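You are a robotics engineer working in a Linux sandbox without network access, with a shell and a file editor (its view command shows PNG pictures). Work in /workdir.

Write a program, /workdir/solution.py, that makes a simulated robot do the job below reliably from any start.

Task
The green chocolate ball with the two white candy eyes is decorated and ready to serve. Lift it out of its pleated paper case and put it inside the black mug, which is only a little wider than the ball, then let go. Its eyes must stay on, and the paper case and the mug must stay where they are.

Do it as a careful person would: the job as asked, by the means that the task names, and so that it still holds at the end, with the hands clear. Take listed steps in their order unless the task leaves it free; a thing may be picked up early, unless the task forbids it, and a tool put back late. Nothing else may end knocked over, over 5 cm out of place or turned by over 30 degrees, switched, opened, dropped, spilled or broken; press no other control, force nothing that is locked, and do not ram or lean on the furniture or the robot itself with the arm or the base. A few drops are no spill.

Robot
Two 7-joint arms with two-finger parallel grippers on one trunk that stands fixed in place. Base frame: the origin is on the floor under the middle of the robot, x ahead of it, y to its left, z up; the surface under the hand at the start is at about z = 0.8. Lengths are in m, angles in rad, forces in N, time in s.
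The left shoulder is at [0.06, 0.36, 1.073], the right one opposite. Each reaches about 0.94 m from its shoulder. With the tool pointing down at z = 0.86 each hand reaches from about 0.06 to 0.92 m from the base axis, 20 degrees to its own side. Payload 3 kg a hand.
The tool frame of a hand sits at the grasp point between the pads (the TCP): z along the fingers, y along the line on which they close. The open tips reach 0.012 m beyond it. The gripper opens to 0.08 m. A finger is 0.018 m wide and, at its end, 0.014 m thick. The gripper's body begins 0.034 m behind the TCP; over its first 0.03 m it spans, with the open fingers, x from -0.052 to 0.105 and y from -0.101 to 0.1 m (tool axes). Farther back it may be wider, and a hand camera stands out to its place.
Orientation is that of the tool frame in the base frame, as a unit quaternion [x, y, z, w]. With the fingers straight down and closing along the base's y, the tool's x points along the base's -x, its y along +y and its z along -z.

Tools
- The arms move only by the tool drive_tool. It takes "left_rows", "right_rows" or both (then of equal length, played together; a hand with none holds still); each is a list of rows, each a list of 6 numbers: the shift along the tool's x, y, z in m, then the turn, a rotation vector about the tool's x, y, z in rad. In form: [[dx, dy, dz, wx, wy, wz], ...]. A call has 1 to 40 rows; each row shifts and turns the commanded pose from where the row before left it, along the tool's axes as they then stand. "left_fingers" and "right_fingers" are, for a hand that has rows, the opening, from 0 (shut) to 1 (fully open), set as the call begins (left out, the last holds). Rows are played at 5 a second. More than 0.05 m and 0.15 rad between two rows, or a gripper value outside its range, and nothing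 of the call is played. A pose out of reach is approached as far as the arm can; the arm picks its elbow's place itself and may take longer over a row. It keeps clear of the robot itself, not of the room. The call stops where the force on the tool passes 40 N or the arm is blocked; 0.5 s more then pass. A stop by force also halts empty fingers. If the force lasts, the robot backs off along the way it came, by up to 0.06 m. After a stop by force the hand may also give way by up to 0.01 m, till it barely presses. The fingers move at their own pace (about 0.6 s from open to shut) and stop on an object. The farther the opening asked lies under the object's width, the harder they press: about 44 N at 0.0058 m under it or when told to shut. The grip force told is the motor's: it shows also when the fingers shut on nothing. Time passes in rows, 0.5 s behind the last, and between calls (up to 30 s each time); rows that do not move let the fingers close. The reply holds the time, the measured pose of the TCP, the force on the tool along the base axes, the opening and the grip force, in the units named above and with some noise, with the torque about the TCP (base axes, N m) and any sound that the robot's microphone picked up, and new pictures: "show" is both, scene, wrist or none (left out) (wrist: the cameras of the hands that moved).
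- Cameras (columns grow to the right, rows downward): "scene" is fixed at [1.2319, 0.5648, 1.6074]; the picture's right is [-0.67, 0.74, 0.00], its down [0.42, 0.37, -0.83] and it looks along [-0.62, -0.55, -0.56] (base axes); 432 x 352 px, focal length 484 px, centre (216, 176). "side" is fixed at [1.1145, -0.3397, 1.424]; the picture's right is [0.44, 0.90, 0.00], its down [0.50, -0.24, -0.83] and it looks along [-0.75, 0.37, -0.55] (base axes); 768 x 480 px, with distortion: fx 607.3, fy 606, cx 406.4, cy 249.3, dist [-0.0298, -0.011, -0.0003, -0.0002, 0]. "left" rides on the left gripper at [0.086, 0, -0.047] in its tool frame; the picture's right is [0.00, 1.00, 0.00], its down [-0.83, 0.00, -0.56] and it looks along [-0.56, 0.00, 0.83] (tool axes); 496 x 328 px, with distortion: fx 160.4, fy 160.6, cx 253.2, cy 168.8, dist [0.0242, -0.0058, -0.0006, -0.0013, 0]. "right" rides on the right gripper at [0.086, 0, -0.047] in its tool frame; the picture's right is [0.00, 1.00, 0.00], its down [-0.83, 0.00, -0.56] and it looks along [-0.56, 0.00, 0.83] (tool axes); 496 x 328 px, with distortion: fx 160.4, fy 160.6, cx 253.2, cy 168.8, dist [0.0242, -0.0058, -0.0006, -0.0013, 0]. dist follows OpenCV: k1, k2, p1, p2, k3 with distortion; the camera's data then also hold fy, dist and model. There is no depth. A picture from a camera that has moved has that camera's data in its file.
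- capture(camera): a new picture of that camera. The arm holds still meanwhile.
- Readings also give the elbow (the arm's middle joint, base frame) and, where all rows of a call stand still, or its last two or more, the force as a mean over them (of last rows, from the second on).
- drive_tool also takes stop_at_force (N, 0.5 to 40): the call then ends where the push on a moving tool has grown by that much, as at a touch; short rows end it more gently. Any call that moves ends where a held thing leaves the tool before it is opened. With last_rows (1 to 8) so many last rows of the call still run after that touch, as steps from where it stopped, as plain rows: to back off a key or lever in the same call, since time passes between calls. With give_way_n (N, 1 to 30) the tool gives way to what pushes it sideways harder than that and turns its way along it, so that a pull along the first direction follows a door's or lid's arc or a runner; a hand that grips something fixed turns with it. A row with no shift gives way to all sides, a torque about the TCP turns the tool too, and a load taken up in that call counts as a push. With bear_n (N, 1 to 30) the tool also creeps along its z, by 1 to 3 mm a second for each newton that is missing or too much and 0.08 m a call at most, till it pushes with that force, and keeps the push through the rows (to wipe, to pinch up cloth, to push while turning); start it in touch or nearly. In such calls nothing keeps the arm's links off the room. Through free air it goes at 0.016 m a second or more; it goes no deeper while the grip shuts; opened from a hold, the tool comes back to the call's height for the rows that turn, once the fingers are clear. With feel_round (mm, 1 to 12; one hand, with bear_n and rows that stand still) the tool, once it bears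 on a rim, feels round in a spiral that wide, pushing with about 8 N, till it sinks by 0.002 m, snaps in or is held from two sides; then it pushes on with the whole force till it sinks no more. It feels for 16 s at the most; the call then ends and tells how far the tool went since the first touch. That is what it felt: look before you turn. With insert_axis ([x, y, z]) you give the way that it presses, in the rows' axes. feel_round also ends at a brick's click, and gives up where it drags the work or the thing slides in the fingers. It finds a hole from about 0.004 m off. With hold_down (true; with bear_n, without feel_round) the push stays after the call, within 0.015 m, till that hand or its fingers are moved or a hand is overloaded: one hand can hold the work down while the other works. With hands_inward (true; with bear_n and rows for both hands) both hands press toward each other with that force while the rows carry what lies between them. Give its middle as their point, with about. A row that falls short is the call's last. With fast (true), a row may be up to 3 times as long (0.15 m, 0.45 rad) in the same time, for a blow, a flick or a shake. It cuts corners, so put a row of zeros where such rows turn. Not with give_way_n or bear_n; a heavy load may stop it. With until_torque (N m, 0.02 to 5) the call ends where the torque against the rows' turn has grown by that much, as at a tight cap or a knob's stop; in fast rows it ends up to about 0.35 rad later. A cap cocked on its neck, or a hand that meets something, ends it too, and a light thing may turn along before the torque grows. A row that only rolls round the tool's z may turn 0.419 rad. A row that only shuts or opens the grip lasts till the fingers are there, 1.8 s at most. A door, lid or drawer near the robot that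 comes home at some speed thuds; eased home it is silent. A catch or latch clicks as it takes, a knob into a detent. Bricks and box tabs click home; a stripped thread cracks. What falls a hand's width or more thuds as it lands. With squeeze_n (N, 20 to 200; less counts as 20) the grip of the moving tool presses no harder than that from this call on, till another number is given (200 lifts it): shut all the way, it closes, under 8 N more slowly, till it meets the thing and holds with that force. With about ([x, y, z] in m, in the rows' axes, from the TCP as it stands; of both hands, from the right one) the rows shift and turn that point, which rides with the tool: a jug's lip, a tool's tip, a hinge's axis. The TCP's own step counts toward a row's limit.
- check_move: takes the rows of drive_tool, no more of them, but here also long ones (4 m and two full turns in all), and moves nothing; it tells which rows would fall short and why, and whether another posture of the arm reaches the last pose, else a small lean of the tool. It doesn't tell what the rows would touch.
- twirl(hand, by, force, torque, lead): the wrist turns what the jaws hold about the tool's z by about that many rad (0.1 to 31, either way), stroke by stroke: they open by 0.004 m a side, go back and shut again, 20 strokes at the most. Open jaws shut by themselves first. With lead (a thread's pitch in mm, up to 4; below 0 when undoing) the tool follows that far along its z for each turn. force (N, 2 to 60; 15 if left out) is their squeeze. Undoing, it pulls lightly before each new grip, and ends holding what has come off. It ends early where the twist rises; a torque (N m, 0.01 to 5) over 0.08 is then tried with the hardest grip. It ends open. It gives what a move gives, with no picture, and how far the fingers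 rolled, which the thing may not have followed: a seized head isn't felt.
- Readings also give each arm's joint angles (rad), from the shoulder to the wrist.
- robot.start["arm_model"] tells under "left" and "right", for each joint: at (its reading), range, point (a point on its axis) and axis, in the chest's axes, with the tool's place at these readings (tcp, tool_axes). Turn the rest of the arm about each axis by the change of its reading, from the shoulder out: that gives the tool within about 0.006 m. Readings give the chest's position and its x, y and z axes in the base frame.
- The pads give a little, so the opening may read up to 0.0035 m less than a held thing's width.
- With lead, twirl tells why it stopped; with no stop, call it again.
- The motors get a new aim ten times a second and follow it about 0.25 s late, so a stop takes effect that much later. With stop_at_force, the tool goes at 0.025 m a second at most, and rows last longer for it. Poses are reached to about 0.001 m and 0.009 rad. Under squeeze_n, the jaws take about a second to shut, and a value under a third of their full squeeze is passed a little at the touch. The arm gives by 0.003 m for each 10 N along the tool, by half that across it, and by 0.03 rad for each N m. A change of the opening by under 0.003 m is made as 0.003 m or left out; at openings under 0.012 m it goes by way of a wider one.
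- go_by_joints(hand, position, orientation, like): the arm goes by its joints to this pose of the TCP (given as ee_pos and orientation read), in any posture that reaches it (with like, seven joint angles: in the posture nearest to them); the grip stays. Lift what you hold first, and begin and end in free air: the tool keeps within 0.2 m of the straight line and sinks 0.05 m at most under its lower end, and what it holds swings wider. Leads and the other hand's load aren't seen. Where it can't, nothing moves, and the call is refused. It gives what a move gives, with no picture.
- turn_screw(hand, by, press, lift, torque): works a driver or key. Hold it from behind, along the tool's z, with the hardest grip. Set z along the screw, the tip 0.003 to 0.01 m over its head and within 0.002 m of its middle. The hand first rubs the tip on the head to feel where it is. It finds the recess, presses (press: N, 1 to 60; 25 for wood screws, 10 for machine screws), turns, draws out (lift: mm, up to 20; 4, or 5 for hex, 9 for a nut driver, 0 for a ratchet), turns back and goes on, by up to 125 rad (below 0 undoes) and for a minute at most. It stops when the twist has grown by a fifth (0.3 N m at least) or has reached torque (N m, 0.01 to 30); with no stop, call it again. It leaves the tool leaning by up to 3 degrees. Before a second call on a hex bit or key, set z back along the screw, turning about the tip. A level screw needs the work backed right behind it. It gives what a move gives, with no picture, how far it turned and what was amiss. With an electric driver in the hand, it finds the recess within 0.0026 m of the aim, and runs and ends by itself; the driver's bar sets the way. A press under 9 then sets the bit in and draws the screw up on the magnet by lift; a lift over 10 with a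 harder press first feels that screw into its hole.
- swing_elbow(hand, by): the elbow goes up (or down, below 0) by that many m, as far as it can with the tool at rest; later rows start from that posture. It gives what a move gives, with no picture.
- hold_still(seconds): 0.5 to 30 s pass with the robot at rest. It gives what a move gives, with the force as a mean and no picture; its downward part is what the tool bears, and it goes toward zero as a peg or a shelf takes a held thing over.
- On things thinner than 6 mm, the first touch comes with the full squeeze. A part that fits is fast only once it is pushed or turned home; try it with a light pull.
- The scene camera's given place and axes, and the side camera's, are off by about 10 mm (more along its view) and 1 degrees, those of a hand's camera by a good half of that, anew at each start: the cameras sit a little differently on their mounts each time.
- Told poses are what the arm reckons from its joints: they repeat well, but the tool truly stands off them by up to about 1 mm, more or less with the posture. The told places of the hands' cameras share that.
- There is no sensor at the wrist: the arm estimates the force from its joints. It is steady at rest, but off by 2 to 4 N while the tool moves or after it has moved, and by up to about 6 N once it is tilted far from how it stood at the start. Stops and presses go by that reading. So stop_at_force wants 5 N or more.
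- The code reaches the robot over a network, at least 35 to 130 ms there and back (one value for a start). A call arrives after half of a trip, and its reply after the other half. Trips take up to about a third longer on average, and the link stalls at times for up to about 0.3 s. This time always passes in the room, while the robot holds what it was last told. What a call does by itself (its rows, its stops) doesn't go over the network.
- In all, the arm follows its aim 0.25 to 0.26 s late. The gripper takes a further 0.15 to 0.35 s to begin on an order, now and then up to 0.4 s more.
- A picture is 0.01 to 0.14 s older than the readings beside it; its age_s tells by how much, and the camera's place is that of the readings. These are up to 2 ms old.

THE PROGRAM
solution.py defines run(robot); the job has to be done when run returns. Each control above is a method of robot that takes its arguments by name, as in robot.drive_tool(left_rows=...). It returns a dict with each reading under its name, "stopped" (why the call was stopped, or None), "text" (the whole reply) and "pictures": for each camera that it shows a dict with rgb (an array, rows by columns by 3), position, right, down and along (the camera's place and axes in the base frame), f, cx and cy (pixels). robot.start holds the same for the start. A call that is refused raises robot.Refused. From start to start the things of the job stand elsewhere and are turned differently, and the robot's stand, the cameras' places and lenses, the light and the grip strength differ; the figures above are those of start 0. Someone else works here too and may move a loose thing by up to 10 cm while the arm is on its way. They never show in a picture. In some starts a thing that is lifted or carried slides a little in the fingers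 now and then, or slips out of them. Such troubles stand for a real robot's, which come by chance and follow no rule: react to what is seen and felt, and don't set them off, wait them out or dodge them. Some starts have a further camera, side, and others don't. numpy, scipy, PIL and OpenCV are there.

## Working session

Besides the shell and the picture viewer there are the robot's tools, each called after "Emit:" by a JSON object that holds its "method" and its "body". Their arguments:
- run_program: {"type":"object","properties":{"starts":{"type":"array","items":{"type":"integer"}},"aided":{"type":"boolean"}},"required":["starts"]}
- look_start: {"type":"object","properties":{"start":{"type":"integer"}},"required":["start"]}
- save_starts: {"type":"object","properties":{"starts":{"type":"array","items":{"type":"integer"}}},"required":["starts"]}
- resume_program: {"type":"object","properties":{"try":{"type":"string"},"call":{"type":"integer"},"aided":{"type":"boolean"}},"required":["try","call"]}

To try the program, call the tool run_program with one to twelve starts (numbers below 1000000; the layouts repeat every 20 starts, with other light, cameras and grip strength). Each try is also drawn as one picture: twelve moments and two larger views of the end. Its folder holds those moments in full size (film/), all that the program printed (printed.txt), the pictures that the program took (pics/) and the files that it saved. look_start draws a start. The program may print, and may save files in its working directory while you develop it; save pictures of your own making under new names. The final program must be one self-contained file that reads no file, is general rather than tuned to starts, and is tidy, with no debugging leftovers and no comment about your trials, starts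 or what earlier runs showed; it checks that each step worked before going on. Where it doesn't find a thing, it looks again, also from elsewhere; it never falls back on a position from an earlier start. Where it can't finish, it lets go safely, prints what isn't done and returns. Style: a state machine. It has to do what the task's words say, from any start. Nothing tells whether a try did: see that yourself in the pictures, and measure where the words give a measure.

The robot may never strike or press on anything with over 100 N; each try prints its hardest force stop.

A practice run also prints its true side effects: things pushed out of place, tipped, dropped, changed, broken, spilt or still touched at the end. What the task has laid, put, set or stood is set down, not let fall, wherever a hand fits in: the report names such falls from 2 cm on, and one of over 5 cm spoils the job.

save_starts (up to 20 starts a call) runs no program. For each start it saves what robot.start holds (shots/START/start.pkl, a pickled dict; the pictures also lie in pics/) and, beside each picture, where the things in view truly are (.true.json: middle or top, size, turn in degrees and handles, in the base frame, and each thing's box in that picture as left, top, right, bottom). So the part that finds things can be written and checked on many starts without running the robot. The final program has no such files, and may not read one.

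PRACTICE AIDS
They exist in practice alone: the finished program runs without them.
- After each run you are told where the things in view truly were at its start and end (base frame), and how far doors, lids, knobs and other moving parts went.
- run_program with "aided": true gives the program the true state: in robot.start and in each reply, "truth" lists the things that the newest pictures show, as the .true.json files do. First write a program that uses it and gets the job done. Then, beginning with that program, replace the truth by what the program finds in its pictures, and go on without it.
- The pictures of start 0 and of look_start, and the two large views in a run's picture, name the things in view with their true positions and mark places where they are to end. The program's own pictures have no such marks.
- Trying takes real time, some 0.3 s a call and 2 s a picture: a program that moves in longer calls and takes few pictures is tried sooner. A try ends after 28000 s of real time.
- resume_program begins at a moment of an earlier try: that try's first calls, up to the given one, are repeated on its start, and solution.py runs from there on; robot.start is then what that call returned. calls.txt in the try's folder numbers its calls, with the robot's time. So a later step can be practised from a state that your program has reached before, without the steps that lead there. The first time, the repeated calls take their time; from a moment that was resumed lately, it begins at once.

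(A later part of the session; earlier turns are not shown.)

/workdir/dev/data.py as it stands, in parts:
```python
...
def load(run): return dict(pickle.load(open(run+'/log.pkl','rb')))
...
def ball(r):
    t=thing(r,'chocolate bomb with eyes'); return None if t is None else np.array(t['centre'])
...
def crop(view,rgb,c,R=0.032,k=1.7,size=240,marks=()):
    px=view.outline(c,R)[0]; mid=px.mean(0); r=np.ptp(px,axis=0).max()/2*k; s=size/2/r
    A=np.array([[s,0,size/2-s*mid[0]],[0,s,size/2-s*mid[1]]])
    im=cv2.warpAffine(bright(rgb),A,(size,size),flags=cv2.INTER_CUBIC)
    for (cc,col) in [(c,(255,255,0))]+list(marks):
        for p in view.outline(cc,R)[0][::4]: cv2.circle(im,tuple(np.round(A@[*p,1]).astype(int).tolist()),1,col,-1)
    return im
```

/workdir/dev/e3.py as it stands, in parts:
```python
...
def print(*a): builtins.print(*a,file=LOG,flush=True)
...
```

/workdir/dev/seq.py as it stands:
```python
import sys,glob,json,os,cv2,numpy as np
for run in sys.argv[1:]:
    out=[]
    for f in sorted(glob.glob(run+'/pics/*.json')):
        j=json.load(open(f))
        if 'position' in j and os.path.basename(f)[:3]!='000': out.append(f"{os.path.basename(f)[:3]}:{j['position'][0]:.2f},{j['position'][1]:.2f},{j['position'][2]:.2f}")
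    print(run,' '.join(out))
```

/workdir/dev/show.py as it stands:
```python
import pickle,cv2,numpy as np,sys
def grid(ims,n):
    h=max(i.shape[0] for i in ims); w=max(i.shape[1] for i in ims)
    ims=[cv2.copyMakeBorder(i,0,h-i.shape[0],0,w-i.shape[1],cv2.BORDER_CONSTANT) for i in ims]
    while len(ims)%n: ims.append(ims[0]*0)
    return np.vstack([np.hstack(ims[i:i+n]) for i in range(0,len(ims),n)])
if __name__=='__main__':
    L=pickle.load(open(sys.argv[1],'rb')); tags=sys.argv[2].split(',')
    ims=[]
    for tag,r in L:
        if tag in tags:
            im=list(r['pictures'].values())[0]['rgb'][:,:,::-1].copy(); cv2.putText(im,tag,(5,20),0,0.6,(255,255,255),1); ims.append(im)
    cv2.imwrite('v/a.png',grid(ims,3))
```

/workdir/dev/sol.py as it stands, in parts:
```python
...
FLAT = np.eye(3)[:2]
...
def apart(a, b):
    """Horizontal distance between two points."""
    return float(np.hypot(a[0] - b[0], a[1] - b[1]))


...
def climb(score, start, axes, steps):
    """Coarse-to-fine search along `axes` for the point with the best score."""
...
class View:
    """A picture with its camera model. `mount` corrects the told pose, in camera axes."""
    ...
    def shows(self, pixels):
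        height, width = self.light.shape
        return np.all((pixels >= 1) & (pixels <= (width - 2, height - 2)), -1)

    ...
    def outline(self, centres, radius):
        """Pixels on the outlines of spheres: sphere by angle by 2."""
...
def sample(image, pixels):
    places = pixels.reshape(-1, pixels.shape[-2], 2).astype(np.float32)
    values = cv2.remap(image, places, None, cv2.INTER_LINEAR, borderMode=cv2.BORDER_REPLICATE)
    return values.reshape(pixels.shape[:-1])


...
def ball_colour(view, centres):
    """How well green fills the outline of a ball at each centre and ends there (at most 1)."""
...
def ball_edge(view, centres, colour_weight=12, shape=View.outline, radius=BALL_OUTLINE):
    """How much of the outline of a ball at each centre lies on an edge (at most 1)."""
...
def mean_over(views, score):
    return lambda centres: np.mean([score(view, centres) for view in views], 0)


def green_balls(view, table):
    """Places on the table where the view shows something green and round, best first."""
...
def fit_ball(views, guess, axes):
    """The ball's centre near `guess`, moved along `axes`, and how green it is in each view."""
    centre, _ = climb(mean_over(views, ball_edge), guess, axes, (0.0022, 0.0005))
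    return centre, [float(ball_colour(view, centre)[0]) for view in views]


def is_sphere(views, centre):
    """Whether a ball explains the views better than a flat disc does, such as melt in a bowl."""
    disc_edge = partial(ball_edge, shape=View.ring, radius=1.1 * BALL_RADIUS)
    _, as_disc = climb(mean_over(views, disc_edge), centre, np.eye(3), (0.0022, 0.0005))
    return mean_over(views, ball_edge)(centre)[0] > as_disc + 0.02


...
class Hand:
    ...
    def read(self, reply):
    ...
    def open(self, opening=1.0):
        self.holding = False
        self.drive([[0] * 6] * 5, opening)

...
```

```bash
cd /workdir; cat src/2_calib.py src/4_hand.py; cat dev/harness.py; cat build.sh; ls runs/028_start18136 runs/028_start18136/pics | head -60
```

```text
# ---------------------------------------------------------------- calibration

def table_texture(view, grid):
    """The table's pattern as seen from straight above, and where it can be trusted."""
    flat = sample(view.shade, view.project(grid))
    steep = unit(grid - view.place)[..., 2] < -0.5
    return blur(flat, 0.6) - blur(flat, 5), view.past_fingers(grid) & steep


def match_patch(source, target, u, v, half, search):
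    """The shift in cells at which the patch of `source` at (u, v) is found in `target`."""
    reach = half + search
    score = cv2.matchTemplate(target[v - reach:v + reach + 1, u - reach:u + reach + 1],
                              source[v - half:v + half + 1, u - half:u + half + 1],
                              cv2.TM_CCOEFF_NORMED)
    _, best, _, (i, j) = cv2.minMaxLoc(score)
    if best < 0.75 or not (0 < i < 2 * search and 0 < j < 2 * search):
        return None
    fine = [0.5 * (before - after) / min(before - 2 * at + after, -1e-9)
            for before, at, after in (score[j, i - 1:i + 2], score[j - 1:j + 2, i])]
    return np.array([i - search + fine[0], j - search + fine[1], 0.0])


def match_table(views, middle, search, cell=0.0015, half=13):
    """For pairs of views, the rays (in camera axes) toward the same spots of the table."""
    grid = level_grid(middle, 0.3, cell, middle[2])
    textures, usable = [], []
    for view in views:
        texture, valid = table_texture(view, grid)
        textures.append(texture)
        usable.append(cv2.erode(valid.astype(np.uint8), np.ones((2 * half + 9,) * 2)))
    inner = np.zeros_like(usable[0])
    inner[half + search:-half - search, half + search:-half - search] = 1
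    pairs = []
    for a in range(len(views) - 1):
        corners = cv2.goodFeaturesToTrack(textures[a], 150, 0.03, 10,
                                          mask=usable[a] * inner, blockSize=11)
        corners = [] if corners is None else corners[:, 0].astype(int)
        for b in range(a + 1, len(views)):
            spots = []
            for u, v in corners:
                if usable[b][v, u]:
                    shift = match_patch(textures[a], textures[b], u, v, half, search)
                    if shift is not None:
                        spots.append((grid[v, u], grid[v, u] + cell * shift))
            if len(spots) >= 8:
                spots = np.array(spots)
                pairs.append([(i, (spots[:, k] - views[i].place) @ views[i].axes)
                              for k, i in enumerate((a, b))])
    return pairs


def calibrate(views, middle):
    """The camera's mount error and the table's height that make the views agree, or None.

    Each view also gets a small error of its own, for the arm's reckoning.
    """
    spread = np.r_[[0.007] * 3, [0.012] * 3, 0.002, np.tile([0.0004] * 3 + [0.0008] * 3, len(views))]
    unknown = np.zeros(len(spread))

    def apply(values):
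        for view, own in zip(views, values[7:].reshape(-1, 6)):
            view.set_mount(values[:6] + own)
        return TABLE_GUESS + values[6]

    def spots(index, rays, z):
        view = views[index]
        rays = rays @ view.axes.T
        return view.place[:2] + rays[:, :2] * (z - view.place[2]) / rays[:, 2:]

    def gaps(values):
        z = apply(values)
        return np.concatenate([spots(*first, z) - spots(*second, z) for first, second in pairs])

    def residuals(values):
        return np.r_[(gaps(values) * weight).ravel(), values / spread]

    for search, tolerance in ((22, 0.002), (5, 0.0005), (4, 0.0004)):
        pairs = match_table(views, at_height(middle, apply(unknown)), search)
        if len(pairs) < len(views):
            return None
        for _ in range(3):
            miss = np.linalg.norm(gaps(unknown), axis=1, keepdims=True)
            weight = 1000 / (1 + (miss / max(tolerance, np.median(miss))) ** 2)
            unknown = least_squares(residuals, unknown, x_scale=spread, max_nfev=4).x
        if abs(unknown[6]) < 0.0035:    # so little off the told height is more likely noise
            spread[6] = 0.0004
    if np.median(np.linalg.norm(gaps(unknown), axis=1)) > 0.001:
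        return None
    return unknown[:6], TABLE_GUESS + unknown[6]


# ---------------------------------------------------------------- the hands

# A pose is [x, y, z, yaw, lean toward x, lean toward y]: with the last three at zero the
# fingers point down, and the camera looks ahead from behind them.

def tool_axes(poses):
    yaw, lean_x, lean_y = np.moveaxis(poses[..., 3:], -1, 0)
    zero = np.zeros_like(yaw)
    swing = Rotation.from_rotvec(np.stack([lean_y, -lean_x, zero], -1))
    twist = Rotation.from_rotvec(np.stack([zero, zero, yaw], -1))
    return (swing * twist).as_matrix() @ POINTING_DOWN


def shifted(pose, shift):
    return np.r_[pose[:3] + shift, pose[3:]]


def raised(pose, z):
    return shifted(pose, max(z - pose[2], 0) * UP)


def drawn_back(pose, distance):
    return shifted(pose, -distance * tool_axes(pose)[:, 2])


class BallLost(Exception):
    """The ball has left the fingers before they were opened."""


class Hand:
    """One arm with its gripper and its camera."""

    def __init__(self, robot, side):
        self.robot, self.side = robot, side
        self.mirror = 1 if side == "left" else -1
        self.shoulder = SHOULDER * (1, self.mirror, 1)
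        self.mount = np.zeros(6)
        self.calibrated = False
        self.holding = False
        self.read(robot.start)

    def read(self, reply):
        place = np.array(reply[f"{self.side}_ee_pos"])
        self.axes = Rotation.from_quat(reply[f"{self.side}_orientation"]).as_matrix()
        fingers = self.axes[:, 2]
        lean = fingers[:2] / np.sinc(np.arccos(min(-fingers[2], 1)) / np.pi)
        twist = self.axes.T @ tool_axes(np.r_[place, 0, lean])
        yaw = np.arctan2(twist[1, 0], twist[0, 0])
        self.joints = reply[f"{self.side}_joint angles"]
        wound = self.bearing(place) + self.mirror * self.joints[6]
        yaw += 2 * np.pi * round((wound - yaw) / (2 * np.pi))
        self.pose = np.r_[place, yaw, lean]
        self.opening = reply[f"{self.side}_opening"]
        self.stopped = reply.get("stopped")

    def bearing(self, point):
        return np.arctan2(point[1] - self.shoulder[1], point[0] - self.shoulder[0])

    def overreach(self, poses):
        """How far the wrist would lie beyond the arm's length."""
        fingers = tool_axes(poses)[..., 2]
        flange = poses[..., :3] - WRIST[1] * fingers - self.shoulder
        along = np.sum(flange * fingers, -1)
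        across = np.linalg.norm(np.cross(flange, fingers), axis=-1)
        return np.hypot(across - WRIST[0], along) - ARM_LENGTH

    def in_reach(self, pose):
        """The pose, drawn in where it is too far out and kept off the trunk."""
        outward = unit((pose[:3] - self.shoulder) * (1, 1, 0))
        pose = shifted(pose, -max(self.overreach(pose), 0) * outward)
        return shifted(pose, (max(0.27 - pose[0], 0), 0, 0))

    def facing(self, point, offset):
        """The most upright pose in reach that has `point` at `offset` in the tool's frame."""
        yaw = self.bearing(point)
        poses = np.array([[*point, yaw, lean * np.cos(yaw), lean * np.sin(yaw)]
                          for lean in np.arange(0, 0.5, 0.02)])
        poses[:, :3] -= tool_axes(poses) @ offset
        return poses[np.argmin(np.maximum(self.overreach(poses), 0))]

    def viewpoint(self, point, outward, across, height, yaw, lean_out, lean_across):
        """A pose with the camera placed from `point`, in the axes of the arm that reaches there."""
        bearing = self.bearing(point)
        frame = Rotation.from_rotvec(bearing * UP).as_matrix() * (1, self.mirror, 1)
        lean = frame @ (lean_out, lean_across, 0)
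        pose = np.r_[point + frame @ (outward, across, height), bearing + self.mirror * yaw, lean[:2]]
        return self.in_reach(shifted(pose, -tool_axes(pose) @ CAMERA))

    def drive(self, rows, fingers=None, **options):
        options[f"{self.side}_rows"] = rows
        if fingers is not None:
            options[f"{self.side}_fingers"] = fingers
        self.read(self.robot.drive_tool(**options))
        if self.holding and (self.opening < EMPTY_GRIP or "left the tool" in (self.stopped or "")):
            raise BallLost

    def move(self, *goals, step=0.04, **options):
        """Go through the poses in straight lines, and tell whether the last one was reached."""
        step = min(step, 0.02) if self.holding else step
        poses = [self.pose]
        for goal in goals:
            change = goal - poses[-1]
            turn = abs(change[3]) + np.linalg.norm(change[4:])
            count = int(max(np.linalg.norm(change[:3]) / step, turn / 0.13)) + 1
            poses.extend(np.linspace(poses[-1], goal, count + 1)[1:])
        axes = tool_axes(np.array(poses))
        rows = [np.r_[(poses[i + 1] - poses[i])[:3] @ axes[i],
                      Rotation.from_matrix(axes[i].T @ axes[i + 1]).as_rotvec()].tolist()
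                for i in range(len(poses) - 1)]
        for first in range(0, len(rows), 40):
            self.drive(rows[first:first + 40], **options)
            if self.stopped:
                return False
        return np.linalg.norm((self.pose - goals[-1])[:3]) < 0.005

    def travel(self, goal, z):
        """Go to a pose by a way no lower than `z`; then raise an elbow that has drifted aside."""
        above = [self.in_reach(raised(pose, z)) for pose in (self.pose, goal) if pose[2] < z - 0.003]
        arrived = self.move(*above, goal)
        if abs(self.joints[2]) > 0.5 and not self.holding:
            self.read(self.robot.swing_elbow(hand=self.side, by=0.1))
        return arrived

    def grip(self):
        self.drive([[0] * 6] * 7, 0.0, squeeze_n=SQUEEZE)

    def open(self, opening=1.0):
        self.holding = False
        self.drive([[0] * 6] * 5, opening)

    def look(self):
        picture = self.robot.capture(camera=self.side)["pictures"][self.side]
        return View(picture, self.mount, self.holding)


# ---------------------------------------------------------------- choosing the grip

FINGER_POINTS = lattice((-0.012, 0, 0.012), (-0.06, -0.052, -0.044, 0.044, 0.052, 0.06), (TIP, -0.02))
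BODY_POINTS = lattice(np.linspace(-0.057, 0.11, 12), np.linspace(-0.106, 0.106, 15), (-0.034, -0.09))
BALL_POINTS = (BALL_RADIUS + 0.008) * sphere_directions(60) + TIP * UP


def riding(poses, points):
    """Where points of the tool's frame lie at each pose: pose by point by 3."""
    return poses[:, None, :3] + points @ tool_axes(poses).transpose(0, 2, 1)


def overlap(heights, poses, points):
    """How deep, on average, points that ride with the tool come into what stands around."""
    placed = riding(poses, points)
    return np.clip(heights.top(placed) + 0.008 - placed[..., 2], 0, 0.012).mean(1)


def is_free(heights, pose, *parts):
    return all(overlap(heights, pose[None], points)[0] < 0.0005 for points in parts)


def meets_mug(mug, poses):
    """Whether the gripper would come close to touching the mug at each pose."""
    offset = riding(poses, np.concatenate([FINGER_POINTS, BODY_POINTS])) - mug
    beside = np.linalg.norm(offset[..., :2], axis=-1)
    return np.any((beside < MUG_RADIUS + 0.004) & (offset[..., 2] < 0.006), 1)


def plan_grip(hand, ball, eyes, mug, lowest, heights, shunned):
    """The grip at the ball's equator that keeps best clear of the eyes and of what stands around.

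    No corner of a pad goes under the height `lowest`; poses like those `shunned` are avoided.
    """
    turn, ahead, aside = lattice(np.arange(-3.0, 1.55, 0.15), np.arange(-0.6, 0.61, 0.06),
                                 np.arange(-0.3, 0.31, 0.1)).T
    yaw = hand.bearing(ball) + hand.mirror * turn
    poses = np.column_stack([np.tile(ball, (len(yaw), 1)), yaw,
                             ahead * np.cos(yaw) - aside * np.sin(yaw),
                             ahead * np.sin(yaw) + aside * np.cos(yaw)])
    axes = tool_axes(poses)
    corner = np.abs(axes[:, 2, :2]) @ (PAD_HALF_WIDTH, BALL_RADIUS)
    rise = np.maximum((lowest - ball[2] + corner) / -axes[:, 2, 2], -DEEPEST)
    poses[:, :3] -= (TIP + rise)[:, None] * axes[..., 2]

    cost = (1000 * overlap(heights, poses, FINGER_POINTS) + 3000 * overlap(heights, poses, BODY_POINTS)
            + 10 * meets_mug(mug, poses) + 500 * np.maximum(rise, 0)
            + 1.5 * np.hypot(ahead, aside) + 0.25 * np.abs(turn))
    for eye in eyes:
        cost += 5 * np.clip((np.abs(axes[..., 1] @ eye) - 0.6) / 0.2, 0, 1)
    for pose in shunned:
        cost += 5 * (np.linalg.norm(poses[:, 3:] - pose[3:], axis=1) < 0.35)
    hovers = np.column_stack([poses[:, :3] - HIGH_HOVER * axes[..., 2], poses[:, 3:]])
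    cost[np.maximum(hand.overreach(poses), hand.overreach(hovers)) > 0] = np.inf
    return poses[np.argmin(cost)] if np.isfinite(cost).any() else None




# ======== development harness
import pickle as _pk, time as _time
np.set_printoptions(precision=1, suppress=True, linewidth=220)
_LOG=open('log.txt','w'); _K={}; _REC=[]; _J=[None]; _S=['']
def _log(*a): print(*a,file=_LOG,flush=True)
def _tb():
    t=_K.get('chocolate bomb with eyes'); return np.full(3,np.nan) if t is None else np.array(t['centre'])
def _tm():
    m=_K.get('mug')
    if m is None: return np.full(3,np.nan)
    a=np.radians(m['yaw']); c=np.array(m['centre'])-0.019*np.array([np.cos(a),np.sin(a),0]); c[2]=0.895; return c
class _Robot:
    def __init__(s,r): s.r=r; s.start=r.start; s.Refused=r.Refused; s.last=r.start; s.note(r.start)
    def note(s,x):
        for t in x.get('truth') or []: _K[t['name']]=t
    def drive_tool(s,**k):
        x=s.r.drive_tool(**k); s.last=x
        if x['stopped'] or x.get('heard'): _log('   STOP',x['stopped'],x.get('heard'),x['clock'])
        return x
    def swing_elbow(s,**k):
        j=s.last[k['hand']+'_joint angles'][2]; x=s.r.swing_elbow(**k); s.last=x; _log('   elbow',j,x[k['hand']+'_joint angles'][2],x['stopped']); return x
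    def capture(s,**k):
        x=s.r.capture(**k); s.note(x); _REC.append((_S[0],{**{a:b for a,b in s.last.items() if a not in('pictures','truth')},**x})); return x
def _spy(name,fmt):
    f=globals()[name]
    def g(*a,**k):
        r=f(*a,**k); t=fmt(r,*a)
        if t: _log('   ',name,t)
        return r
    globals()[name]=g
_spy('calibrate',lambda r,*a: 'None' if r is None else f'{r[0]*1e3} table {r[1]:.4f}')
_spy('fit_ball',lambda r,*a: f'{r[0]*1e3} err {(r[0]-_tb())*1e3} col {np.array(r[1])*100}')
_spy('find_eyes',lambda r,*a: f'{len(r)} {np.array(r).ravel()*34}')
_spy('mugs',lambda r,*a: ' '.join(f'{s:.2f}@{c[:2]*1e3}e{(c-_tm())[:2]*1e3}' for c,s in r) or '-')
_spy("plan_grip",lambda r,h,b,*a: 'None' if r is None else f'{h.side} off {(r[:3]-b)*1e3} turn {r[3]-h.bearing(b):.2f} lean {r[4]:.2f} {r[5]:.2f}')
_spy('case_likeness',lambda r,*a: f'{r:.2f}')
_spy('is_dark_green',lambda r,*a: f'{r}')
_spy('fit_held_ball',lambda r,v,g,*a: f'{r[1]:.2f} off {(r[0]-g)*1e3} err {(r[0]-_tb())*1e3}')
_spy('fit_lip',lambda r,v,g,re: f'{r[1]:.2f} moved {(r[0]-g)[:2]*1e3} err {(r[0]-_tm())[:2]*1e3}' if _S[0]=='CARRY' else '')
def _wrap(st):
    f=getattr(Job,st.name.lower())
    def g(self):
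        _S[0]=st.name; h=self.hand
        _log(st.name, f't={_J[0].last["clock"]:.0f}', '' if h is None else f'{h.side} {h.pose[:3]*1e3} open {h.opening}', f'tips/ball {(h.pose[:3]+TIP*h.axes[:,2]-_tb())*1e3}' if st.name=='LIFT' else f'tips/mug {(h.pose[:3]+TIP*h.axes[:,2]-_tm())*1e3}' if st.name=='RELEASE' else '')
        return f(self)
    setattr(Job,st.name.lower(),g)
for _st in State:
    if _st is not State.DONE: _wrap(_st)
_move=Hand.move
def _mv(self,*g,**k):
    r=_move(self,*g,**k)
    if not r: _log('   SHORT',g[-1][:3]*1e3,(self.pose-g[-1])*1e3)
    return r
Hand.move=_mv
_travel=Hand.travel
def _tr(self,g,z):
    if self.holding: _log('    carry z',round(z,3))
    return _travel(self,g,z)
Hand.travel=_tr
def run(robot):
    _J[0]=_Robot(robot); job=Job(_J[0])
    try: job.run()
    finally:
        _log('END',job.problem,_J[0].last['clock']); _pk.dump((_REC,{s:h.mount for s,h in job.hands.items()},job.table),open('log.pkl','wb'))
_spy('is_sphere',lambda r,*a: f'{r}')
#!/bin/bash
cd /workdir
cat src/1_head.py src/2_calib.py src/3_find.py src/4_hand.py src/5_job.py > dev/sol.py
cat dev/sol.py "$@" > solution.py
python -c "import ast;ast.parse(open('solution.py').read())"; wc -l solution.py
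runs/028_start18136:
calls.txt
film
film.png
pics
printed.txt
solution.py

runs/028_start18136/pics:
000_left.json
000_left.png
000_right.json
000_right.png
000_scene.json
000_scene.png
000_side.json
000_side.png
003_left.json
003_left.png
006_left.json
006_left.png
008_left.json
008_left.png
011_left.json
011_left.png
013_left.json
013_left.png
017_left.json
017_left.png
020_left.json
020_left.png
022_left.json
022_left.png
025_left.json
025_left.png
030_left.json
030_left.png
036_left.json
036_left.png
039_left.json
039_left.png
041_left.json
041_left.png
044_left.json
044_left.png
046_left.json
046_left.png
049_left.json
049_left.png
052_left.json
052_left.png
054_left.json
054_left.png
065_left.json
065_left.png
067_left.json
067_left.png
071_left.json
071_left.png
075_left.json
```

```bash
cd /workdir; ./build.sh dev/harness.py; cat dev/sum.sh; cat dev/data.py | head -60
```

```text
1183 solution.py
#!/bin/bash
for d in /workdir/runs/$1_start*; do echo "== ${d##*/} $(grep -oE '^[A-Z_]+ ' $d/log.txt | cut -c1-3 | tr '\n' ' ')"; grep -E "${2:-calibrate|fit_ball|plan_grip|tips/|likeness|STOP|SHORT|held}" $d/log.txt | grep -vE 'err \[ *5[0-9]\.. -[56]' | sed -E 's/^ +//; s/(fit_ball|LIFT|RELEASE) [^]]*\]/\1/; s/ +/ /g' | tr '\n' '|' | cut -c1-${3:-700}; done
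import sys,pickle,time,glob,os; sys.path.insert(0,'/workdir/dev')
import numpy as np, cv2
from show import grid
np.set_printoptions(precision=1,suppress=True,linewidth=200)
RUNS=sorted(glob.glob('/workdir/runs/005_start*'))
def load(run): return dict(pickle.load(open(run+'/log.pkl','rb')))
def thing(r,name):
    for t in r['truth']:
        if t['name']==name: return t
def ball(r):
    t=thing(r,'chocolate bomb with eyes'); return None if t is None else np.array(t['centre'])
def mug(r):
    m=thing(r,'mug')
    if m is None: return None
    a=np.radians(m['yaw']); mc=np.array(m['centre'])-0.019*np.array([np.cos(a),np.sin(a),0]); mc[2]=0.895; return mc
def mount(run): return pickle.load(open(run+'/mount.pkl','rb'))
def pic(r): return list(r['pictures'].values())[0]
def bright(rgb): return np.clip((rgb[:,:,::-1]/255)**0.6*330,0,255).astype(np.uint8)
def rec(run):
    R,M,T=pickle.load(open(run+'/log.pkl','rb')); return R,M,T
def crop(view,rgb,c,R=0.032,k=1.7,size=240,marks=()):
    px=view.outline(c,R)[0]; mid=px.mean(0); r=np.ptp(px,axis=0).max()/2*k; s=size/2/r
    A=np.array([[s,0,size/2-s*mid[0]],[0,s,size/2-s*mid[1]]])
    im=cv2.warpAffine(bright(rgb),A,(size,size),flags=cv2.INTER_CUBIC)
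    for (cc,col) in [(c,(255,255,0))]+list(marks):
        for p in view.outline(cc,R)[0][::4]: cv2.circle(im,tuple(np.round(A@[*p,1]).astype(int).tolist()),1,col,-1)
    return im
```

Emit:
{"method": "run_program", "body": {"starts": [18136], "aided": true}}

```text
start 18136: the program ran to its end; ended at 100 s after 54 calls; force stops 0; side effects: none; picture: runs/029_start18136/film.png
truly, at the start (base frame, m): chocolate bomb with eyes middle [0.761, 0.103, 0.833], turned -90.0 degrees; mug middle [0.468, -0.047, 0.847], turned -33.0 degrees; round piping nozzle middle [0.622, -0.344, 0.814], turned -4.0 degrees; grass piping nozzle middle [0.701, -0.344, 0.814], turned -177.0 degrees; round-tip piping bag middle [0.619, -0.438, 0.82]; short flameless candle middle [0.798, -0.138, 0.875], turned -50.0 degrees; grass-tip piping bag middle [0.702, -0.438, 0.821]; left eye of the bomb middle [0.755, 0.11, 0.866], turned -79.0 degrees; eye dish middle [0.805, -0.36, 0.807], turned -90.0 degrees; right eye of the bomb middle [0.763, 0.094, 0.866], turned -116.0 degrees; skeleton hand ornament middle [0.748, 0.268, 0.821], turned -90.0 degrees; skull stopper middle [0.906, -0.072, 0.945], turned -108.0 degrees
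truly, at the end (base frame, m): chocolate bomb with eyes middle [0.454, -0.037, 0.839], turned -96.0 degrees; mug middle [0.468, -0.047, 0.847], turned -33.0 degrees; right eye of the bomb middle [0.455, -0.047, 0.872], turned -122.0 degrees; left eye of the bomb middle [0.449, -0.03, 0.872], turned -84.0 degrees; short flameless candle middle [0.798, -0.138, 0.875], turned -50.0 degrees; round piping nozzle middle [0.622, -0.344, 0.814], turned -4.0 degrees; paper case of the bomb with eyes middle [0.761, 0.1, 0.815], turned -70.0 degrees; grass piping nozzle middle [0.701, -0.344, 0.814], turned -177.0 degrees; small bowl middle [0.817, 0.044, 0.82], turned -90.0 degrees; food brush middle [0.833, 0.07, 0.842], turned -111.0 degrees; skull stopper middle [0.906, -0.072, 0.945], turned -108.0 degrees; round-tip piping bag middle [0.619, -0.438, 0.82]
The ball is in the mug.
```

```bash
cd /workdir; cat runs/029_start18136/log.txt | cut -c1-200; python dev/seq.py runs/028_start18136 | head -50; sed -n 18,40p runs/028_start18136/calls.txt | cut -c1-260
```

```text
SEARCH t=0  
    mugs 0.90@[448.  -38.6]e[-4.1 -1.9]
INSPECT t=5 left [ 419.7   -0.2 1170.2] open 0.08 
   elbow 0.661 0.246 None
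    calibrate [ 2.2 -1.4  9.1 -7.6 -4.4  3.2] table 0.7999
    fit_ball [814.5  45.9 838.7] err [ 53.5 -57.1   5.7] col [85.7 55.8 71.6 85.5 77.6]
    find_eyes 0 []
    fit_ball [760.4 102.7 833.2] err [-0.6 -0.3  0.2] col [81.  67.2 67.7 74.6 70.2]
    find_eyes 2 [ -6.1   7.1  32.7   1.8 -10.1  32.4]
    is_sphere True
    fit_ball [760.4 102.2 832.4] err [-0.6 -0.8 -0.6] col [79.5 66.6 67.9 75.1 70.7]
FIND_MUG t=21 left [ 793.3   56.7 1047.8] open 0.08 
    mugs 1.43@[453.3 -37.2]e[ 1.2 -0.5]
APPROACH t=30 left [ 494.2  -85.1 1058.6] open 0.08 
    plan_grip left off [ 0.  0. 12.] turn -0.90 lean -0.00 0.00
    fit_ball [761.6 101.7 832.4] err [ 0.6 -1.3 -0.6] col [76.9]
    fit_ball [760.9 102.7 832.4] err [-0.1 -0.3 -0.6] col [70.5]
GRIP t=37 left [760.4 102.1 896. ] open 0.08 
LIFT t=43 left [761.2 102.3 845.2] open 0.0618 tips/ball [ 0.3 -0.7  0.2]
    case_likeness 0.90
MOVE_OFF t=45 left [761.2 102.7 897. ] open 0.0618 
    fit_held_ball 0.72 off [ 0.2 -0.1 -7.2] err [ 0.4 -0.6 -0.6]
INSPECT t=54 left [613.1  35.3 980.4] open 0.08 
    fit_ball [611.2  35.9 831.9] err [-0.8  0.9 -1.1] col [81.7 84.4 84.4 82.4 82.9]
    find_eyes 2 [ -5.6   5.   33.2   1.8 -10.1  32.4]
    is_sphere True
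    fit_ball [611.2  35.9 832.4] err [-0.8  0.9 -0.6] col [81.8 84.9 84.5 82.4 83. ]
APPROACH t=70 left [ 637.4  -17.1 1047.8] open 0.08 
    plan_grip left off [0. 0. 7.] turn -0.15 lean -0.00 0.00
    fit_ball [611.2  35.4 832.4] err [-0.8  0.4 -0.6] col [71.4]
    fit_ball [611.2  36.9 832.4] err [-0.8  1.9 -0.6] col [72.7]
GRIP t=82 left [612.   35.8 892.7] open 0.08 
LIFT t=88 left [611.3  36.5 839.5] open 0.0622 tips/ball [-0.7  1.5 -5.5]
MOVE_OFF t=90 left [612.7  36.2 892.1] open 0.0622 
    fit_held_ball 0.69 off [0.6 0.6 3.9] err [-0.7  1.8 -1. ]
CARRY t=90 left [612.7  36.2 892.1] open 0.0622 
    carry z 0.953
    fit_lip 0.63 moved [0.  0.5] err [ 1.2 -0.1]
    fit_held_ball 0.63 off [ 2.1 -1.7  4.2] err [ 0.5 -0.9 -0.8]
LOWER t=94 left [452.5 -37.2 954. ] open 0.0622 
RELEASE t=96 left [452.5 -36.5 907.6] open 0.0619 tips/mug [0.4 0.2 0.6]
CHECK t=98 left [452.7 -36.4 907.7] open 0.076 
    mugs 1.65@[453.8 -36.9]e[ 1.7 -0.2]
    is_dark_green True
END None 99.6
runs/028_start18136 003:0.33,-0.00,1.22 006:0.57,-0.06,1.16 008:0.50,0.20,1.12 011:0.74,0.34,1.13 013:0.77,0.12,1.12 017:0.84,0.04,1.13 020:0.43,-0.02,1.10 022:0.71,0.17,1.02 025:0.71,0.17,0.94 030:0.71,0.17,0.94 036:0.44,-0.02,1.10 039:0.52,-0.08,1.16 041:0.46,0.19,1.12 044:0.71,0.32,1.13 046:0.72,0.10,1.12 049:0.80,0.01,1.13 052:0.61,0.09,1.01 054:0.62,0.10,0.93 065:0.44,-0.02,1.11 067:0.45,-0.04,1.16 071:0.39,0.22,1.12 075:0.64,0.35,1.13 078:0.65,0.13,1.12 081:0.73,0.05,1.13 085:0.57,0.15,1.02 087:0.45,-0.04,1.16 091:0.39,0.22,1.12 094:0.64,0.35,1.13 098:0.65,0.13,1.12 100:0.72,0.04,1.13 104:0.57,0.14,1.02 106:0.45,-0.04,1.16 110:0.39,0.22,1.12 112:0.64,0.35,1.13 114:0.65,0.13,1.12 117:0.72,0.05,1.13 119:0.57,0.14,1.02 122:0.45,-0.04,1.16 125:0.39,0.22,1.12 128:0.64,0.35,1.13 131:0.65,0.13,1.12 133:0.73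,0.04,1.13 137:0.57,0.15,1.02 139:0.45,-0.04,1.16 142:0.39,0.22,1.12 146:0.64,0.35,1.13 148:0.65,0.13,1.12 150:0.72,0.05,1.13 154:0.57,0.15,1.02 157:0.45,-0.04,1.16 160:0.39,0.22,1.12 164:0.64,0.35,1.13 167:0.65,0.13,1.12 169:0.72,0.04,1.13 173:0.57,0.15,1.02 175:0.45,-0.04,1.16 177:0.39,0.22,1.12 180:0.64,0.35,1.13 183:0.65,0.13,1.12 185:0.72,0.04,1.13 188:0.57,0.15,1.02 191:0.45,-0.04,1.16 194:0.39,0.22,1.12 196:0.64,0.35,1.13 198:0.65,0.13,1.12 200:0.73,0.05,1.13 203:0.57,0.15,1.02 205:0.45,-0.04,1.16 208:0.39,0.22,1.12 211:0.64,0.35,1.13 214:0.65,0.13,1.12 217:0.72,0.04,1.13 220:0.57,0.15,1.02 223:0.45,-0.04,1.16 227:0.39,0.22,1.12 229:0.64,0.35,1.13 231:0.65,0.13,1.12 233:0.73,0.04,1.13 236:0.57,0.15,1.02 238:0.45,-0.04,1.16 241:0.39,0.22,1.12 244:0.64,0.35,1.13 246:0.65,0.13,1.12 248:0.72,0.04,1.13 252:0.57,0.15,1.02 254:0.45,-0.04,1.16 257:0.39,0.22,1.12 260:0.64,0.35,1.13 262:0.65,0.13,1.12 264:0.72,0.04,1.13 268:0.57,0.15,1.02 271:0.45,-0.04,1.16 274:0.39,0.22,1.12 277:0.64,0.35,1.13 280:0.65,0.13,1.12 282:0.72,0.04,1.13 286:0.57,0.14,1.02 288:0.45,-0.04,1.16 290:0.39,0.22,1.12 292:0.64,0.35,1.13 294:0.65,0.13,1.12 296:0.72,0.04,1.13 300:0.57,0.15,1.02 302:0.45,-0.04,1.16 305:0.39,0.22,1.12 308:0.64,0.35,1.13 310:0.65,0.13,1.12 312:0.72,0.04,1.13 316:0.57,0.15,1.02 318:0.45,-0.04,1.16 321:0.39,0.22,1.12 324:0.64,0.35,1.13 326:0.65,0.13,1.12 328:0.72,0.05,1.13 332:0.57,0.15,1.02 334:0.45,-0.05,1.16 337:0.39,0.22,1.12 340:0.64,0.35,1.13 342:0.65,0.13,1.12 344:0.72,0.04,1.13
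18 32.8 s capture
19 36.5 s drive_tool
20 36.5 s capture
21 39.2 s drive_tool
22 42.4 s drive_tool
23 44.7 s drive_tool
24 44.8 s capture
25 46.7 s drive_tool
26 48.1 s drive_tool
27 50.5 s drive_tool
28 52.5 s drive_tool
29 52.6 s capture
30 56.1 s drive_tool
31 56.2 s capture
32 58.8 s drive_tool
33 58.8 s capture
34 62.4 s drive_tool
35 62.5 s capture
36 65.7 s drive_tool
37 65.7 s capture
38 68.5 s drive_tool
39 68.6 s capture
40 76.8 s drive_tool
```

```bash
cd /workdir; ./build.sh; cat > dev/replay.py <<'E'
import sys,json,glob; sys.path.insert(0,'/workdir/dev')
import numpy as np, cv2
from sol import *
from data import crop,bright
np.set_printoptions(precision=1,suppress=True,linewidth=200)
def pic(run,n):
    f=glob.glob(f'{run}/pics/{n:03d}_*.json')[0]; j=json.load(open(f)); j['rgb']=cv2.imread(f[:-5]+'.png')[:,:,::-1].copy(); return j
if __name__=='__main__':
    run='runs/028_start18136'; M=np.array([2.2,-1.4,9.1,-7.6,-4.4,3.2])*1e-3
    print(pic(run,85).keys())
    ims=[]
    for ids,h in (([67,71,75,78,81],85),([87,91,94,98,100],104)):
        P=[pic(run,n) for n in ids]; V=[View(p,M) for p in P]
        aim=np.array([0.646,0.113,0.8])
        near=[pl for v in V[2:] for pl in green_balls(v,0.8) if apart(pl,aim)<0.15]; print(np.array(near)*1e3)
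        for n0 in near[:3]:
            rough,_=climb(mean_over(V,ball_colour),n0,np.eye(3),(0.004,))
            c,col=fit_ball(V,rough,np.eye(3)); print(c*1e3,col,is_sphere(V,c))
        rough,_=climb(mean_over(V,ball_colour),near[0],np.eye(3),(0.004,))
        c,col=fit_ball(V,rough,np.eye(3))
        p=pic(run,h); v=View(p,M); s,col=fit_ball([v],c,FLAT); print('hover',s*1e3,col,apart(s,c))
        ims.append(np.hstack([crop(vv,pp['rgb'],c) for vv,pp in zip(V,P)]+[crop(v,p['rgb'],c,marks=[(s,(0,0,255))])]))
    cv2.imwrite('v/r.png',np.vstack(ims))
E
python dev/replay.py
```

```text
1116 solution.py
dict_keys(['position', 'right', 'down', 'along', 'f', 'cx', 'cy', 'fy', 'dist', 'model', 'age_s', 'rgb'])
[[644.6 106.9 832. ]
 [642.6 108.9 832. ]
 [643.4 115.2 832. ]]
[645.8 112.1 831.8] [0.9288297295570374, 0.9292956590652466, 0.8526102900505066, 0.9160256385803223, 0.8406947255134583] True
[646.1 112.4 831.8] [0.9342026114463806, 0.9318332672119141, 0.8487335443496704, 0.9141858816146851, 0.839317262172699] True
[646.1 111.7 829.4] [0.901128351688385, 0.9094204306602478, 0.8353779911994934, 0.9147624373435974, 0.8256328105926514] True
hover [639.2 107.7 831.8] [0.8648842573165894] 0.007932212806020819
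[[644.3 106.5 832. ]
 [642.3 108.9 832. ]
 [643.6 115.2 832. ]]
[646.  111.7 829.4] [0.9199343919754028, 0.9235178828239441, 0.8356102108955383, 0.914867639541626, 0.8259402513504028] True
[645.8 111.7 829.4] [0.9199126362800598, 0.9209864139556885, 0.8351945877075195, 0.9165297150611877, 0.8289937376976013] True
[645.8 111.7 829.9] [0.9242997765541077, 0.9261072874069214, 0.8398665189743042, 0.9159196019172668, 0.8306918740272522] True
hover [644.3 111.2 829.4] [0.9476388096809387] 0.0017720045146669685
```

View /workdir/v/r.png

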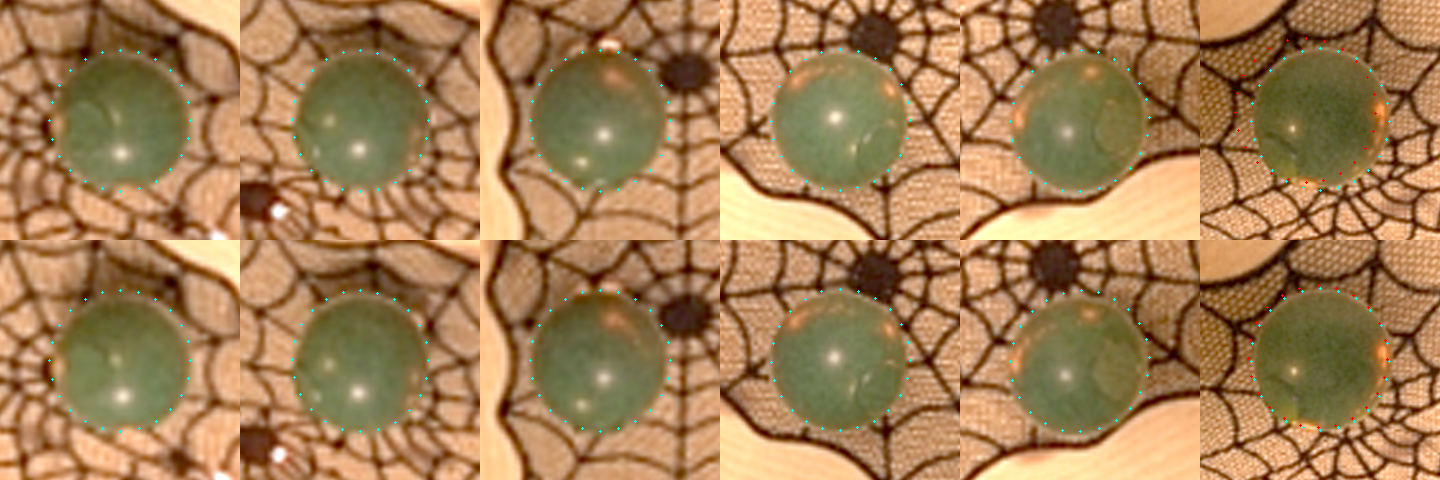

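```bash
cd /workdir; cat > dev/rp2.py <<'E'
from replay import *
run='runs/028_start18136'; M=np.array([2.2,-1.4,9.1,-7.6,-4.4,3.2])*1e-3
c=np.array([0.6458,0.1121,0.8324])
for h in (85,104,119,137):
    v=View(pic(run,h),M)
    for R in (0.029,0.0297,0.0304,0.0311,0.0318,0.0325):
        s,sc=climb(partial(ball_edge,v,radius=R),c,FLAT,(0.0022,0.0005)); print(h,R,(s-c)[:2]*1e3,round(sc,2),end=' | ')
    print()
v=View(pic(run,85),M)
for R in np.arange(0.026,0.036,0.0007):
    o=v.outline(c,R); print(round(R,4),'%.2f %.3f %.3f'%(sample(v.shade,o).mean(),sample(v.tint,o).mean(),sample(v.green,o).mean()))
E
python dev/rp2.py; ls -d runs/*/log.pkl | cut -d/ -f2 | cut -d_ -f1 | uniq -c
```

```text
85 0.029 [-3.2 -1.7] 0.83 | 85 0.0297 [-2.7 -1.7] 0.81 | 85 0.0304 [-3.4 -1.7] 0.74 | 85 0.0311 [-6.6 -4.4] 0.76 | 85 0.0318 [-6.1 -3.9] 0.77 | 85 0.0325 [-4.9 -4.4] 0.71 | 
104 0.029 [-2.7 -1.7] 0.82 | 104 0.0297 [-2.7 -1.7] 0.81 | 104 0.0304 [-2.7 -0.7] 0.75 | 104 0.0311 [-6.1 -3.9] 0.75 | 104 0.0318 [-8.3 -2.7] 0.72 | 104 0.0325 [-7.6 -2.7] 0.72 | 
119 0.029 [-2.7 -1.7] 0.83 | 119 0.0297 [-3.2 -1.2] 0.81 | 119 0.0304 [-6.6 -2.9] 0.72 | 119 0.0311 [-6.6 -3.4] 0.76 | 119 0.0318 [-0.5  1.7] 0.75 | 119 0.0325 [0.  1.7] 0.72 | 
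137 0.029 [-2.9 -1.5] 0.82 | 137 0.0297 [-3.2 -1.7] 0.8 | 137 0.0304 [-6.6 -3.9] 0.75 | 137 0.0311 [-6.1 -3.2] 0.77 | 137 0.0318 [-0.5  1.7] 0.72 | 137 0.0325 [-1.   1.7] 0.7 | 
0.026 -1.12 0.084 0.084
0.0267 -1.08 0.072 0.072
0.0274 -1.05 0.062 0.062
0.0281 -1.01 0.052 0.053
0.0288 -0.97 0.042 0.044
0.0295 -0.94 0.032 0.034
0.0302 -0.89 0.023 0.025
0.0309 -0.84 0.016 0.017
0.0316 -0.81 0.008 0.009
0.0323 -0.81 -0.004 -0.004
0.033 -0.86 -0.023 -0.022
0.0337 -0.93 -0.040 -0.041
0.0344 -0.97 -0.052 -0.052
0.0351 -0.99 -0.056 -0.056
0.0358 -1.00 -0.054 -0.055
      1 002
      1 003
      3 004
     12 005
      3 006
      6 007
      6 008
      6 009
      8 012
      8 013
      4 015
      4 016
      6 017
      1 029
```

```bash
cd /workdir; cat > dev/hov.py <<'E'
from replay import *
import data,pickle
S=[]
for f in sorted(glob.glob('runs/*/log.pkl')):
    try:
        R,M,T=pickle.load(open(f,'rb'))
        for st,r in R:
            if st=='APPROACH' and r.get('truth') and data.ball(r) is not None:
                side=list(r['pictures'])[0]; b=data.ball(r); v=View(r['pictures'][side],M[side])
                if v.place[2]<1.06 and np.any(M[side]): S.append((f[5:-8],v,b-[0,0,0.0006]))
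    except Exception as e: pass
M=np.array([2.2,-1.4,9.1,-7.6,-4.4,3.2])*1e-3
for h in (85,104,119,137): S.append(('web%d'%h,View(pic('runs/028_start18136',h),M),np.array([0.646,0.1128,0.8324])))
print(len(S))
def now(v,g): return climb(partial(ball_edge,v),g,FLAT,(0.0022,0.0005))[0]
def prior(k):
    return lambda v,g: climb(lambda c: ball_edge(v,c)-k*np.linalg.norm(c-g,axis=1),g,FLAT,(0.0022,0.0005))[0]
def radii(v,g):
    return max((climb(partial(ball_edge,v,radius=R),g,FLAT,(0.0022,0.0005)) for R in (0.029,0.03,0.0311,0.032)),key=lambda t:t[1])[0]
def band(w,k,R=0.0315,sh=0):
    def sc(v,c):
        i,o=(v.outline(c,R+s*w) for s in (-1,1))
        return (np.tanh(k*(sample(v.green,i)-sample(v.green,o)))*v.shows(o)).mean(1)
    return lambda v,g: climb(lambda c: sc(v,c)+sh*ball_edge(v,c),g,FLAT,(0.0022,0.0005))[0]
def withcol(k): return lambda v,g: climb(lambda c: ball_edge(v,c)+k*ball_colour(v,c),g,FLAT,(0.0022,0.0005))[0]
rng=np.random.default_rng(0)
for name,f in dict(now=now,p15=prior(15),p30=prior(30),radii=radii,b3=band(.003,10),b3e=band(.003,10,sh=1),b4e=band(.004,8,sh=1),b4e5=band(.004,8,sh=.5),col1=withcol(1)).items():
    out=[]
    for off in (0.001,0.004,0.009):
        E=[]
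        for n,v,b in S:
            a=rng.uniform(0,6.28); g=b+off*np.array([np.cos(a),np.sin(a),0]); E.append(apart(f(v,g),b)*1e3)
        E=np.array(E); out.append('med %.1f p90 %.1f max %.1f web %.1f'%(np.median(E[:-4]),np.percentile(E[:-4],90),E[:-4].max(),E[-4:].max()))
    print('%6s'%name,' | '.join(out))
E
python dev/hov.py
```

```text
254
   now med 1.9 p90 3.5 max 5.5 web 8.3 | med 1.9 p90 3.4 max 5.7 web 8.5 | med 1.9 p90 3.3 max 6.8 web 8.1
   p15 med 1.3 p90 2.7 max 4.3 web 2.0 | med 1.9 p90 3.4 max 4.9 web 7.6 | med 2.0 p90 3.7 max 8.6 web 8.6
   p30 med 1.0 p90 2.1 max 4.4 web 1.6 | med 2.0 p90 3.5 max 5.9 web 4.1 | med 2.2 p90 7.5 max 10.8 web 10.6
 radii med 2.0 p90 3.8 max 5.5 web 4.3 | med 1.9 p90 3.8 max 5.3 web 4.1 | med 1.9 p90 3.6 max 5.7 web 3.9
    b3 med 2.0 p90 4.4 max 13.8 web 5.5 | med 2.1 p90 4.4 max 13.8 web 3.4 | med 2.0 p90 4.2 max 15.9 web 3.6
   b3e med 2.0 p90 3.6 max 7.5 web 7.5 | med 2.0 p90 3.6 max 7.5 web 6.7 | med 2.0 p90 3.4 max 7.8 web 3.2
   b4e med 1.8 p90 3.4 max 8.3 web 6.0 | med 1.8 p90 3.3 max 8.0 web 6.2 | med 1.8 p90 3.2 max 8.1 web 6.1
  b4e5 med 1.8 p90 3.5 max 12.2 web 5.9 | med 1.8 p90 3.7 max 8.4 web 5.8 | med 1.8 p90 3.3 max 8.2 web 5.1
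  col1 med 1.8 p90 3.5 max 7.4 web 8.5 | med 1.8 p90 3.5 max 7.8 web 8.2 | med 1.8 p90 3.3 max 5.4 web 6.7
```

```bash
cd /workdir; python - <<'E'
s=open('dev/hov.py').read()
a=s.index('rng=np')
s=s[:a]+'''
def rp(k,RR):
    return lambda v,g: climb(lambda c: np.max([ball_edge(v,c,radius=R) for R in RR],0)-k*np.linalg.norm(c-g,axis=1),g,FLAT,(0.0022,0.0005))[0]
rng=np.random.default_rng(0)
for name,f in dict(now=now,p10=prior(10),p15=prior(15),p20=prior(20),rp10=rp(10,(0.0295,0.0311)),rp15=rp(15,(0.0295,0.0311))).items():
    out=[]
    for off in (0.001,0.004,0.009,0.02):
        E=[];C=[];F=[]
        for n,v,b in S:
          for rep in range(2):
            a=rng.uniform(0,6.28); g=b+off*np.array([np.cos(a),np.sin(a),0]); s=f(v,g); E.append(apart(s,b)*1e3); C.append(abs((s-b)@v.axes[:,0])*1e3); F.append(apart(s,g)>0.006 or ball_colour(v,s)[0]<0.25)
        E=np.array(E);C=np.array(C); out.append('e %.1f/%.1f c %.1f/%.1f/%.1f web %.1f rej %d'%(np.median(E[:-8]),E[:-8].max(),np.median(C[:-8]),np.percentile(C[:-8],90),C[:-8].max(),E[-8:].max(),100*np.mean(F)))
    print('%5s'%name,' | '.join(out))
'''
open('dev/hov2.py','w').write(s)
E
python dev/hov2.py
```

```text
254
  now e 1.9/5.7 c 1.2/2.5/4.0 web 8.3 rej 1 | e 1.9/5.5 c 1.2/2.5/3.9 web 8.5 rej 17 | e 1.9/6.7 c 1.2/2.4/6.0 web 8.5 rej 97 | e 14.8/33.3 c 7.9/21.7/31.1 web 22.8 rej 91
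  p10 e 1.5/4.8 c 0.9/2.3/3.9 web 8.2 rej 0 | e 1.8/5.0 c 1.1/2.4/3.9 web 7.4 rej 9 | e 1.9/6.5 c 1.2/2.6/6.0 web 7.9 rej 96 | e 17.3/31.3 c 10.3/20.7/28.2 web 24.2 rej 68
  p15 e 1.3/5.0 c 0.8/2.0/3.9 web 2.5 rej 0 | e 1.8/4.8 c 1.1/2.4/4.5 web 8.2 rej 5 | e 1.9/9.0 c 1.2/2.5/8.2 web 8.6 rej 91 | e 19.1/29.9 c 11.8/20.5/28.4 web 20.6 rej 54
  p20 e 1.1/4.5 c 0.8/2.0/3.7 web 2.3 rej 0 | e 1.8/4.6 c 1.2/2.3/3.8 web 7.4 rej 5 | e 2.0/10.2 c 1.2/2.6/8.9 web 9.5 rej 88 | e 19.8/27.9 c 12.6/20.0/24.9 web 25.2 rej 39
 rp10 e 1.5/4.9 c 1.0/2.7/4.2 web 3.8 rej 0 | e 2.0/4.7 c 1.2/2.7/4.2 web 3.8 rej 9 | e 2.1/5.0 c 1.3/2.8/4.4 web 4.4 rej 94 | e 18.0/31.4 c 9.7/20.4/30.9 web 22.3 rej 69
 rp15 e 1.4/4.2 c 0.9/2.3/3.9 web 3.8 rej 0 | e 2.0/5.2 c 1.3/2.7/4.3 web 4.0 rej 8 | e 2.1/7.8 c 1.4/2.9/4.6 web 4.5 rej 92 | e 19.0/30.7 c 9.7/20.0/27.9 web 21.5 rej 55
```

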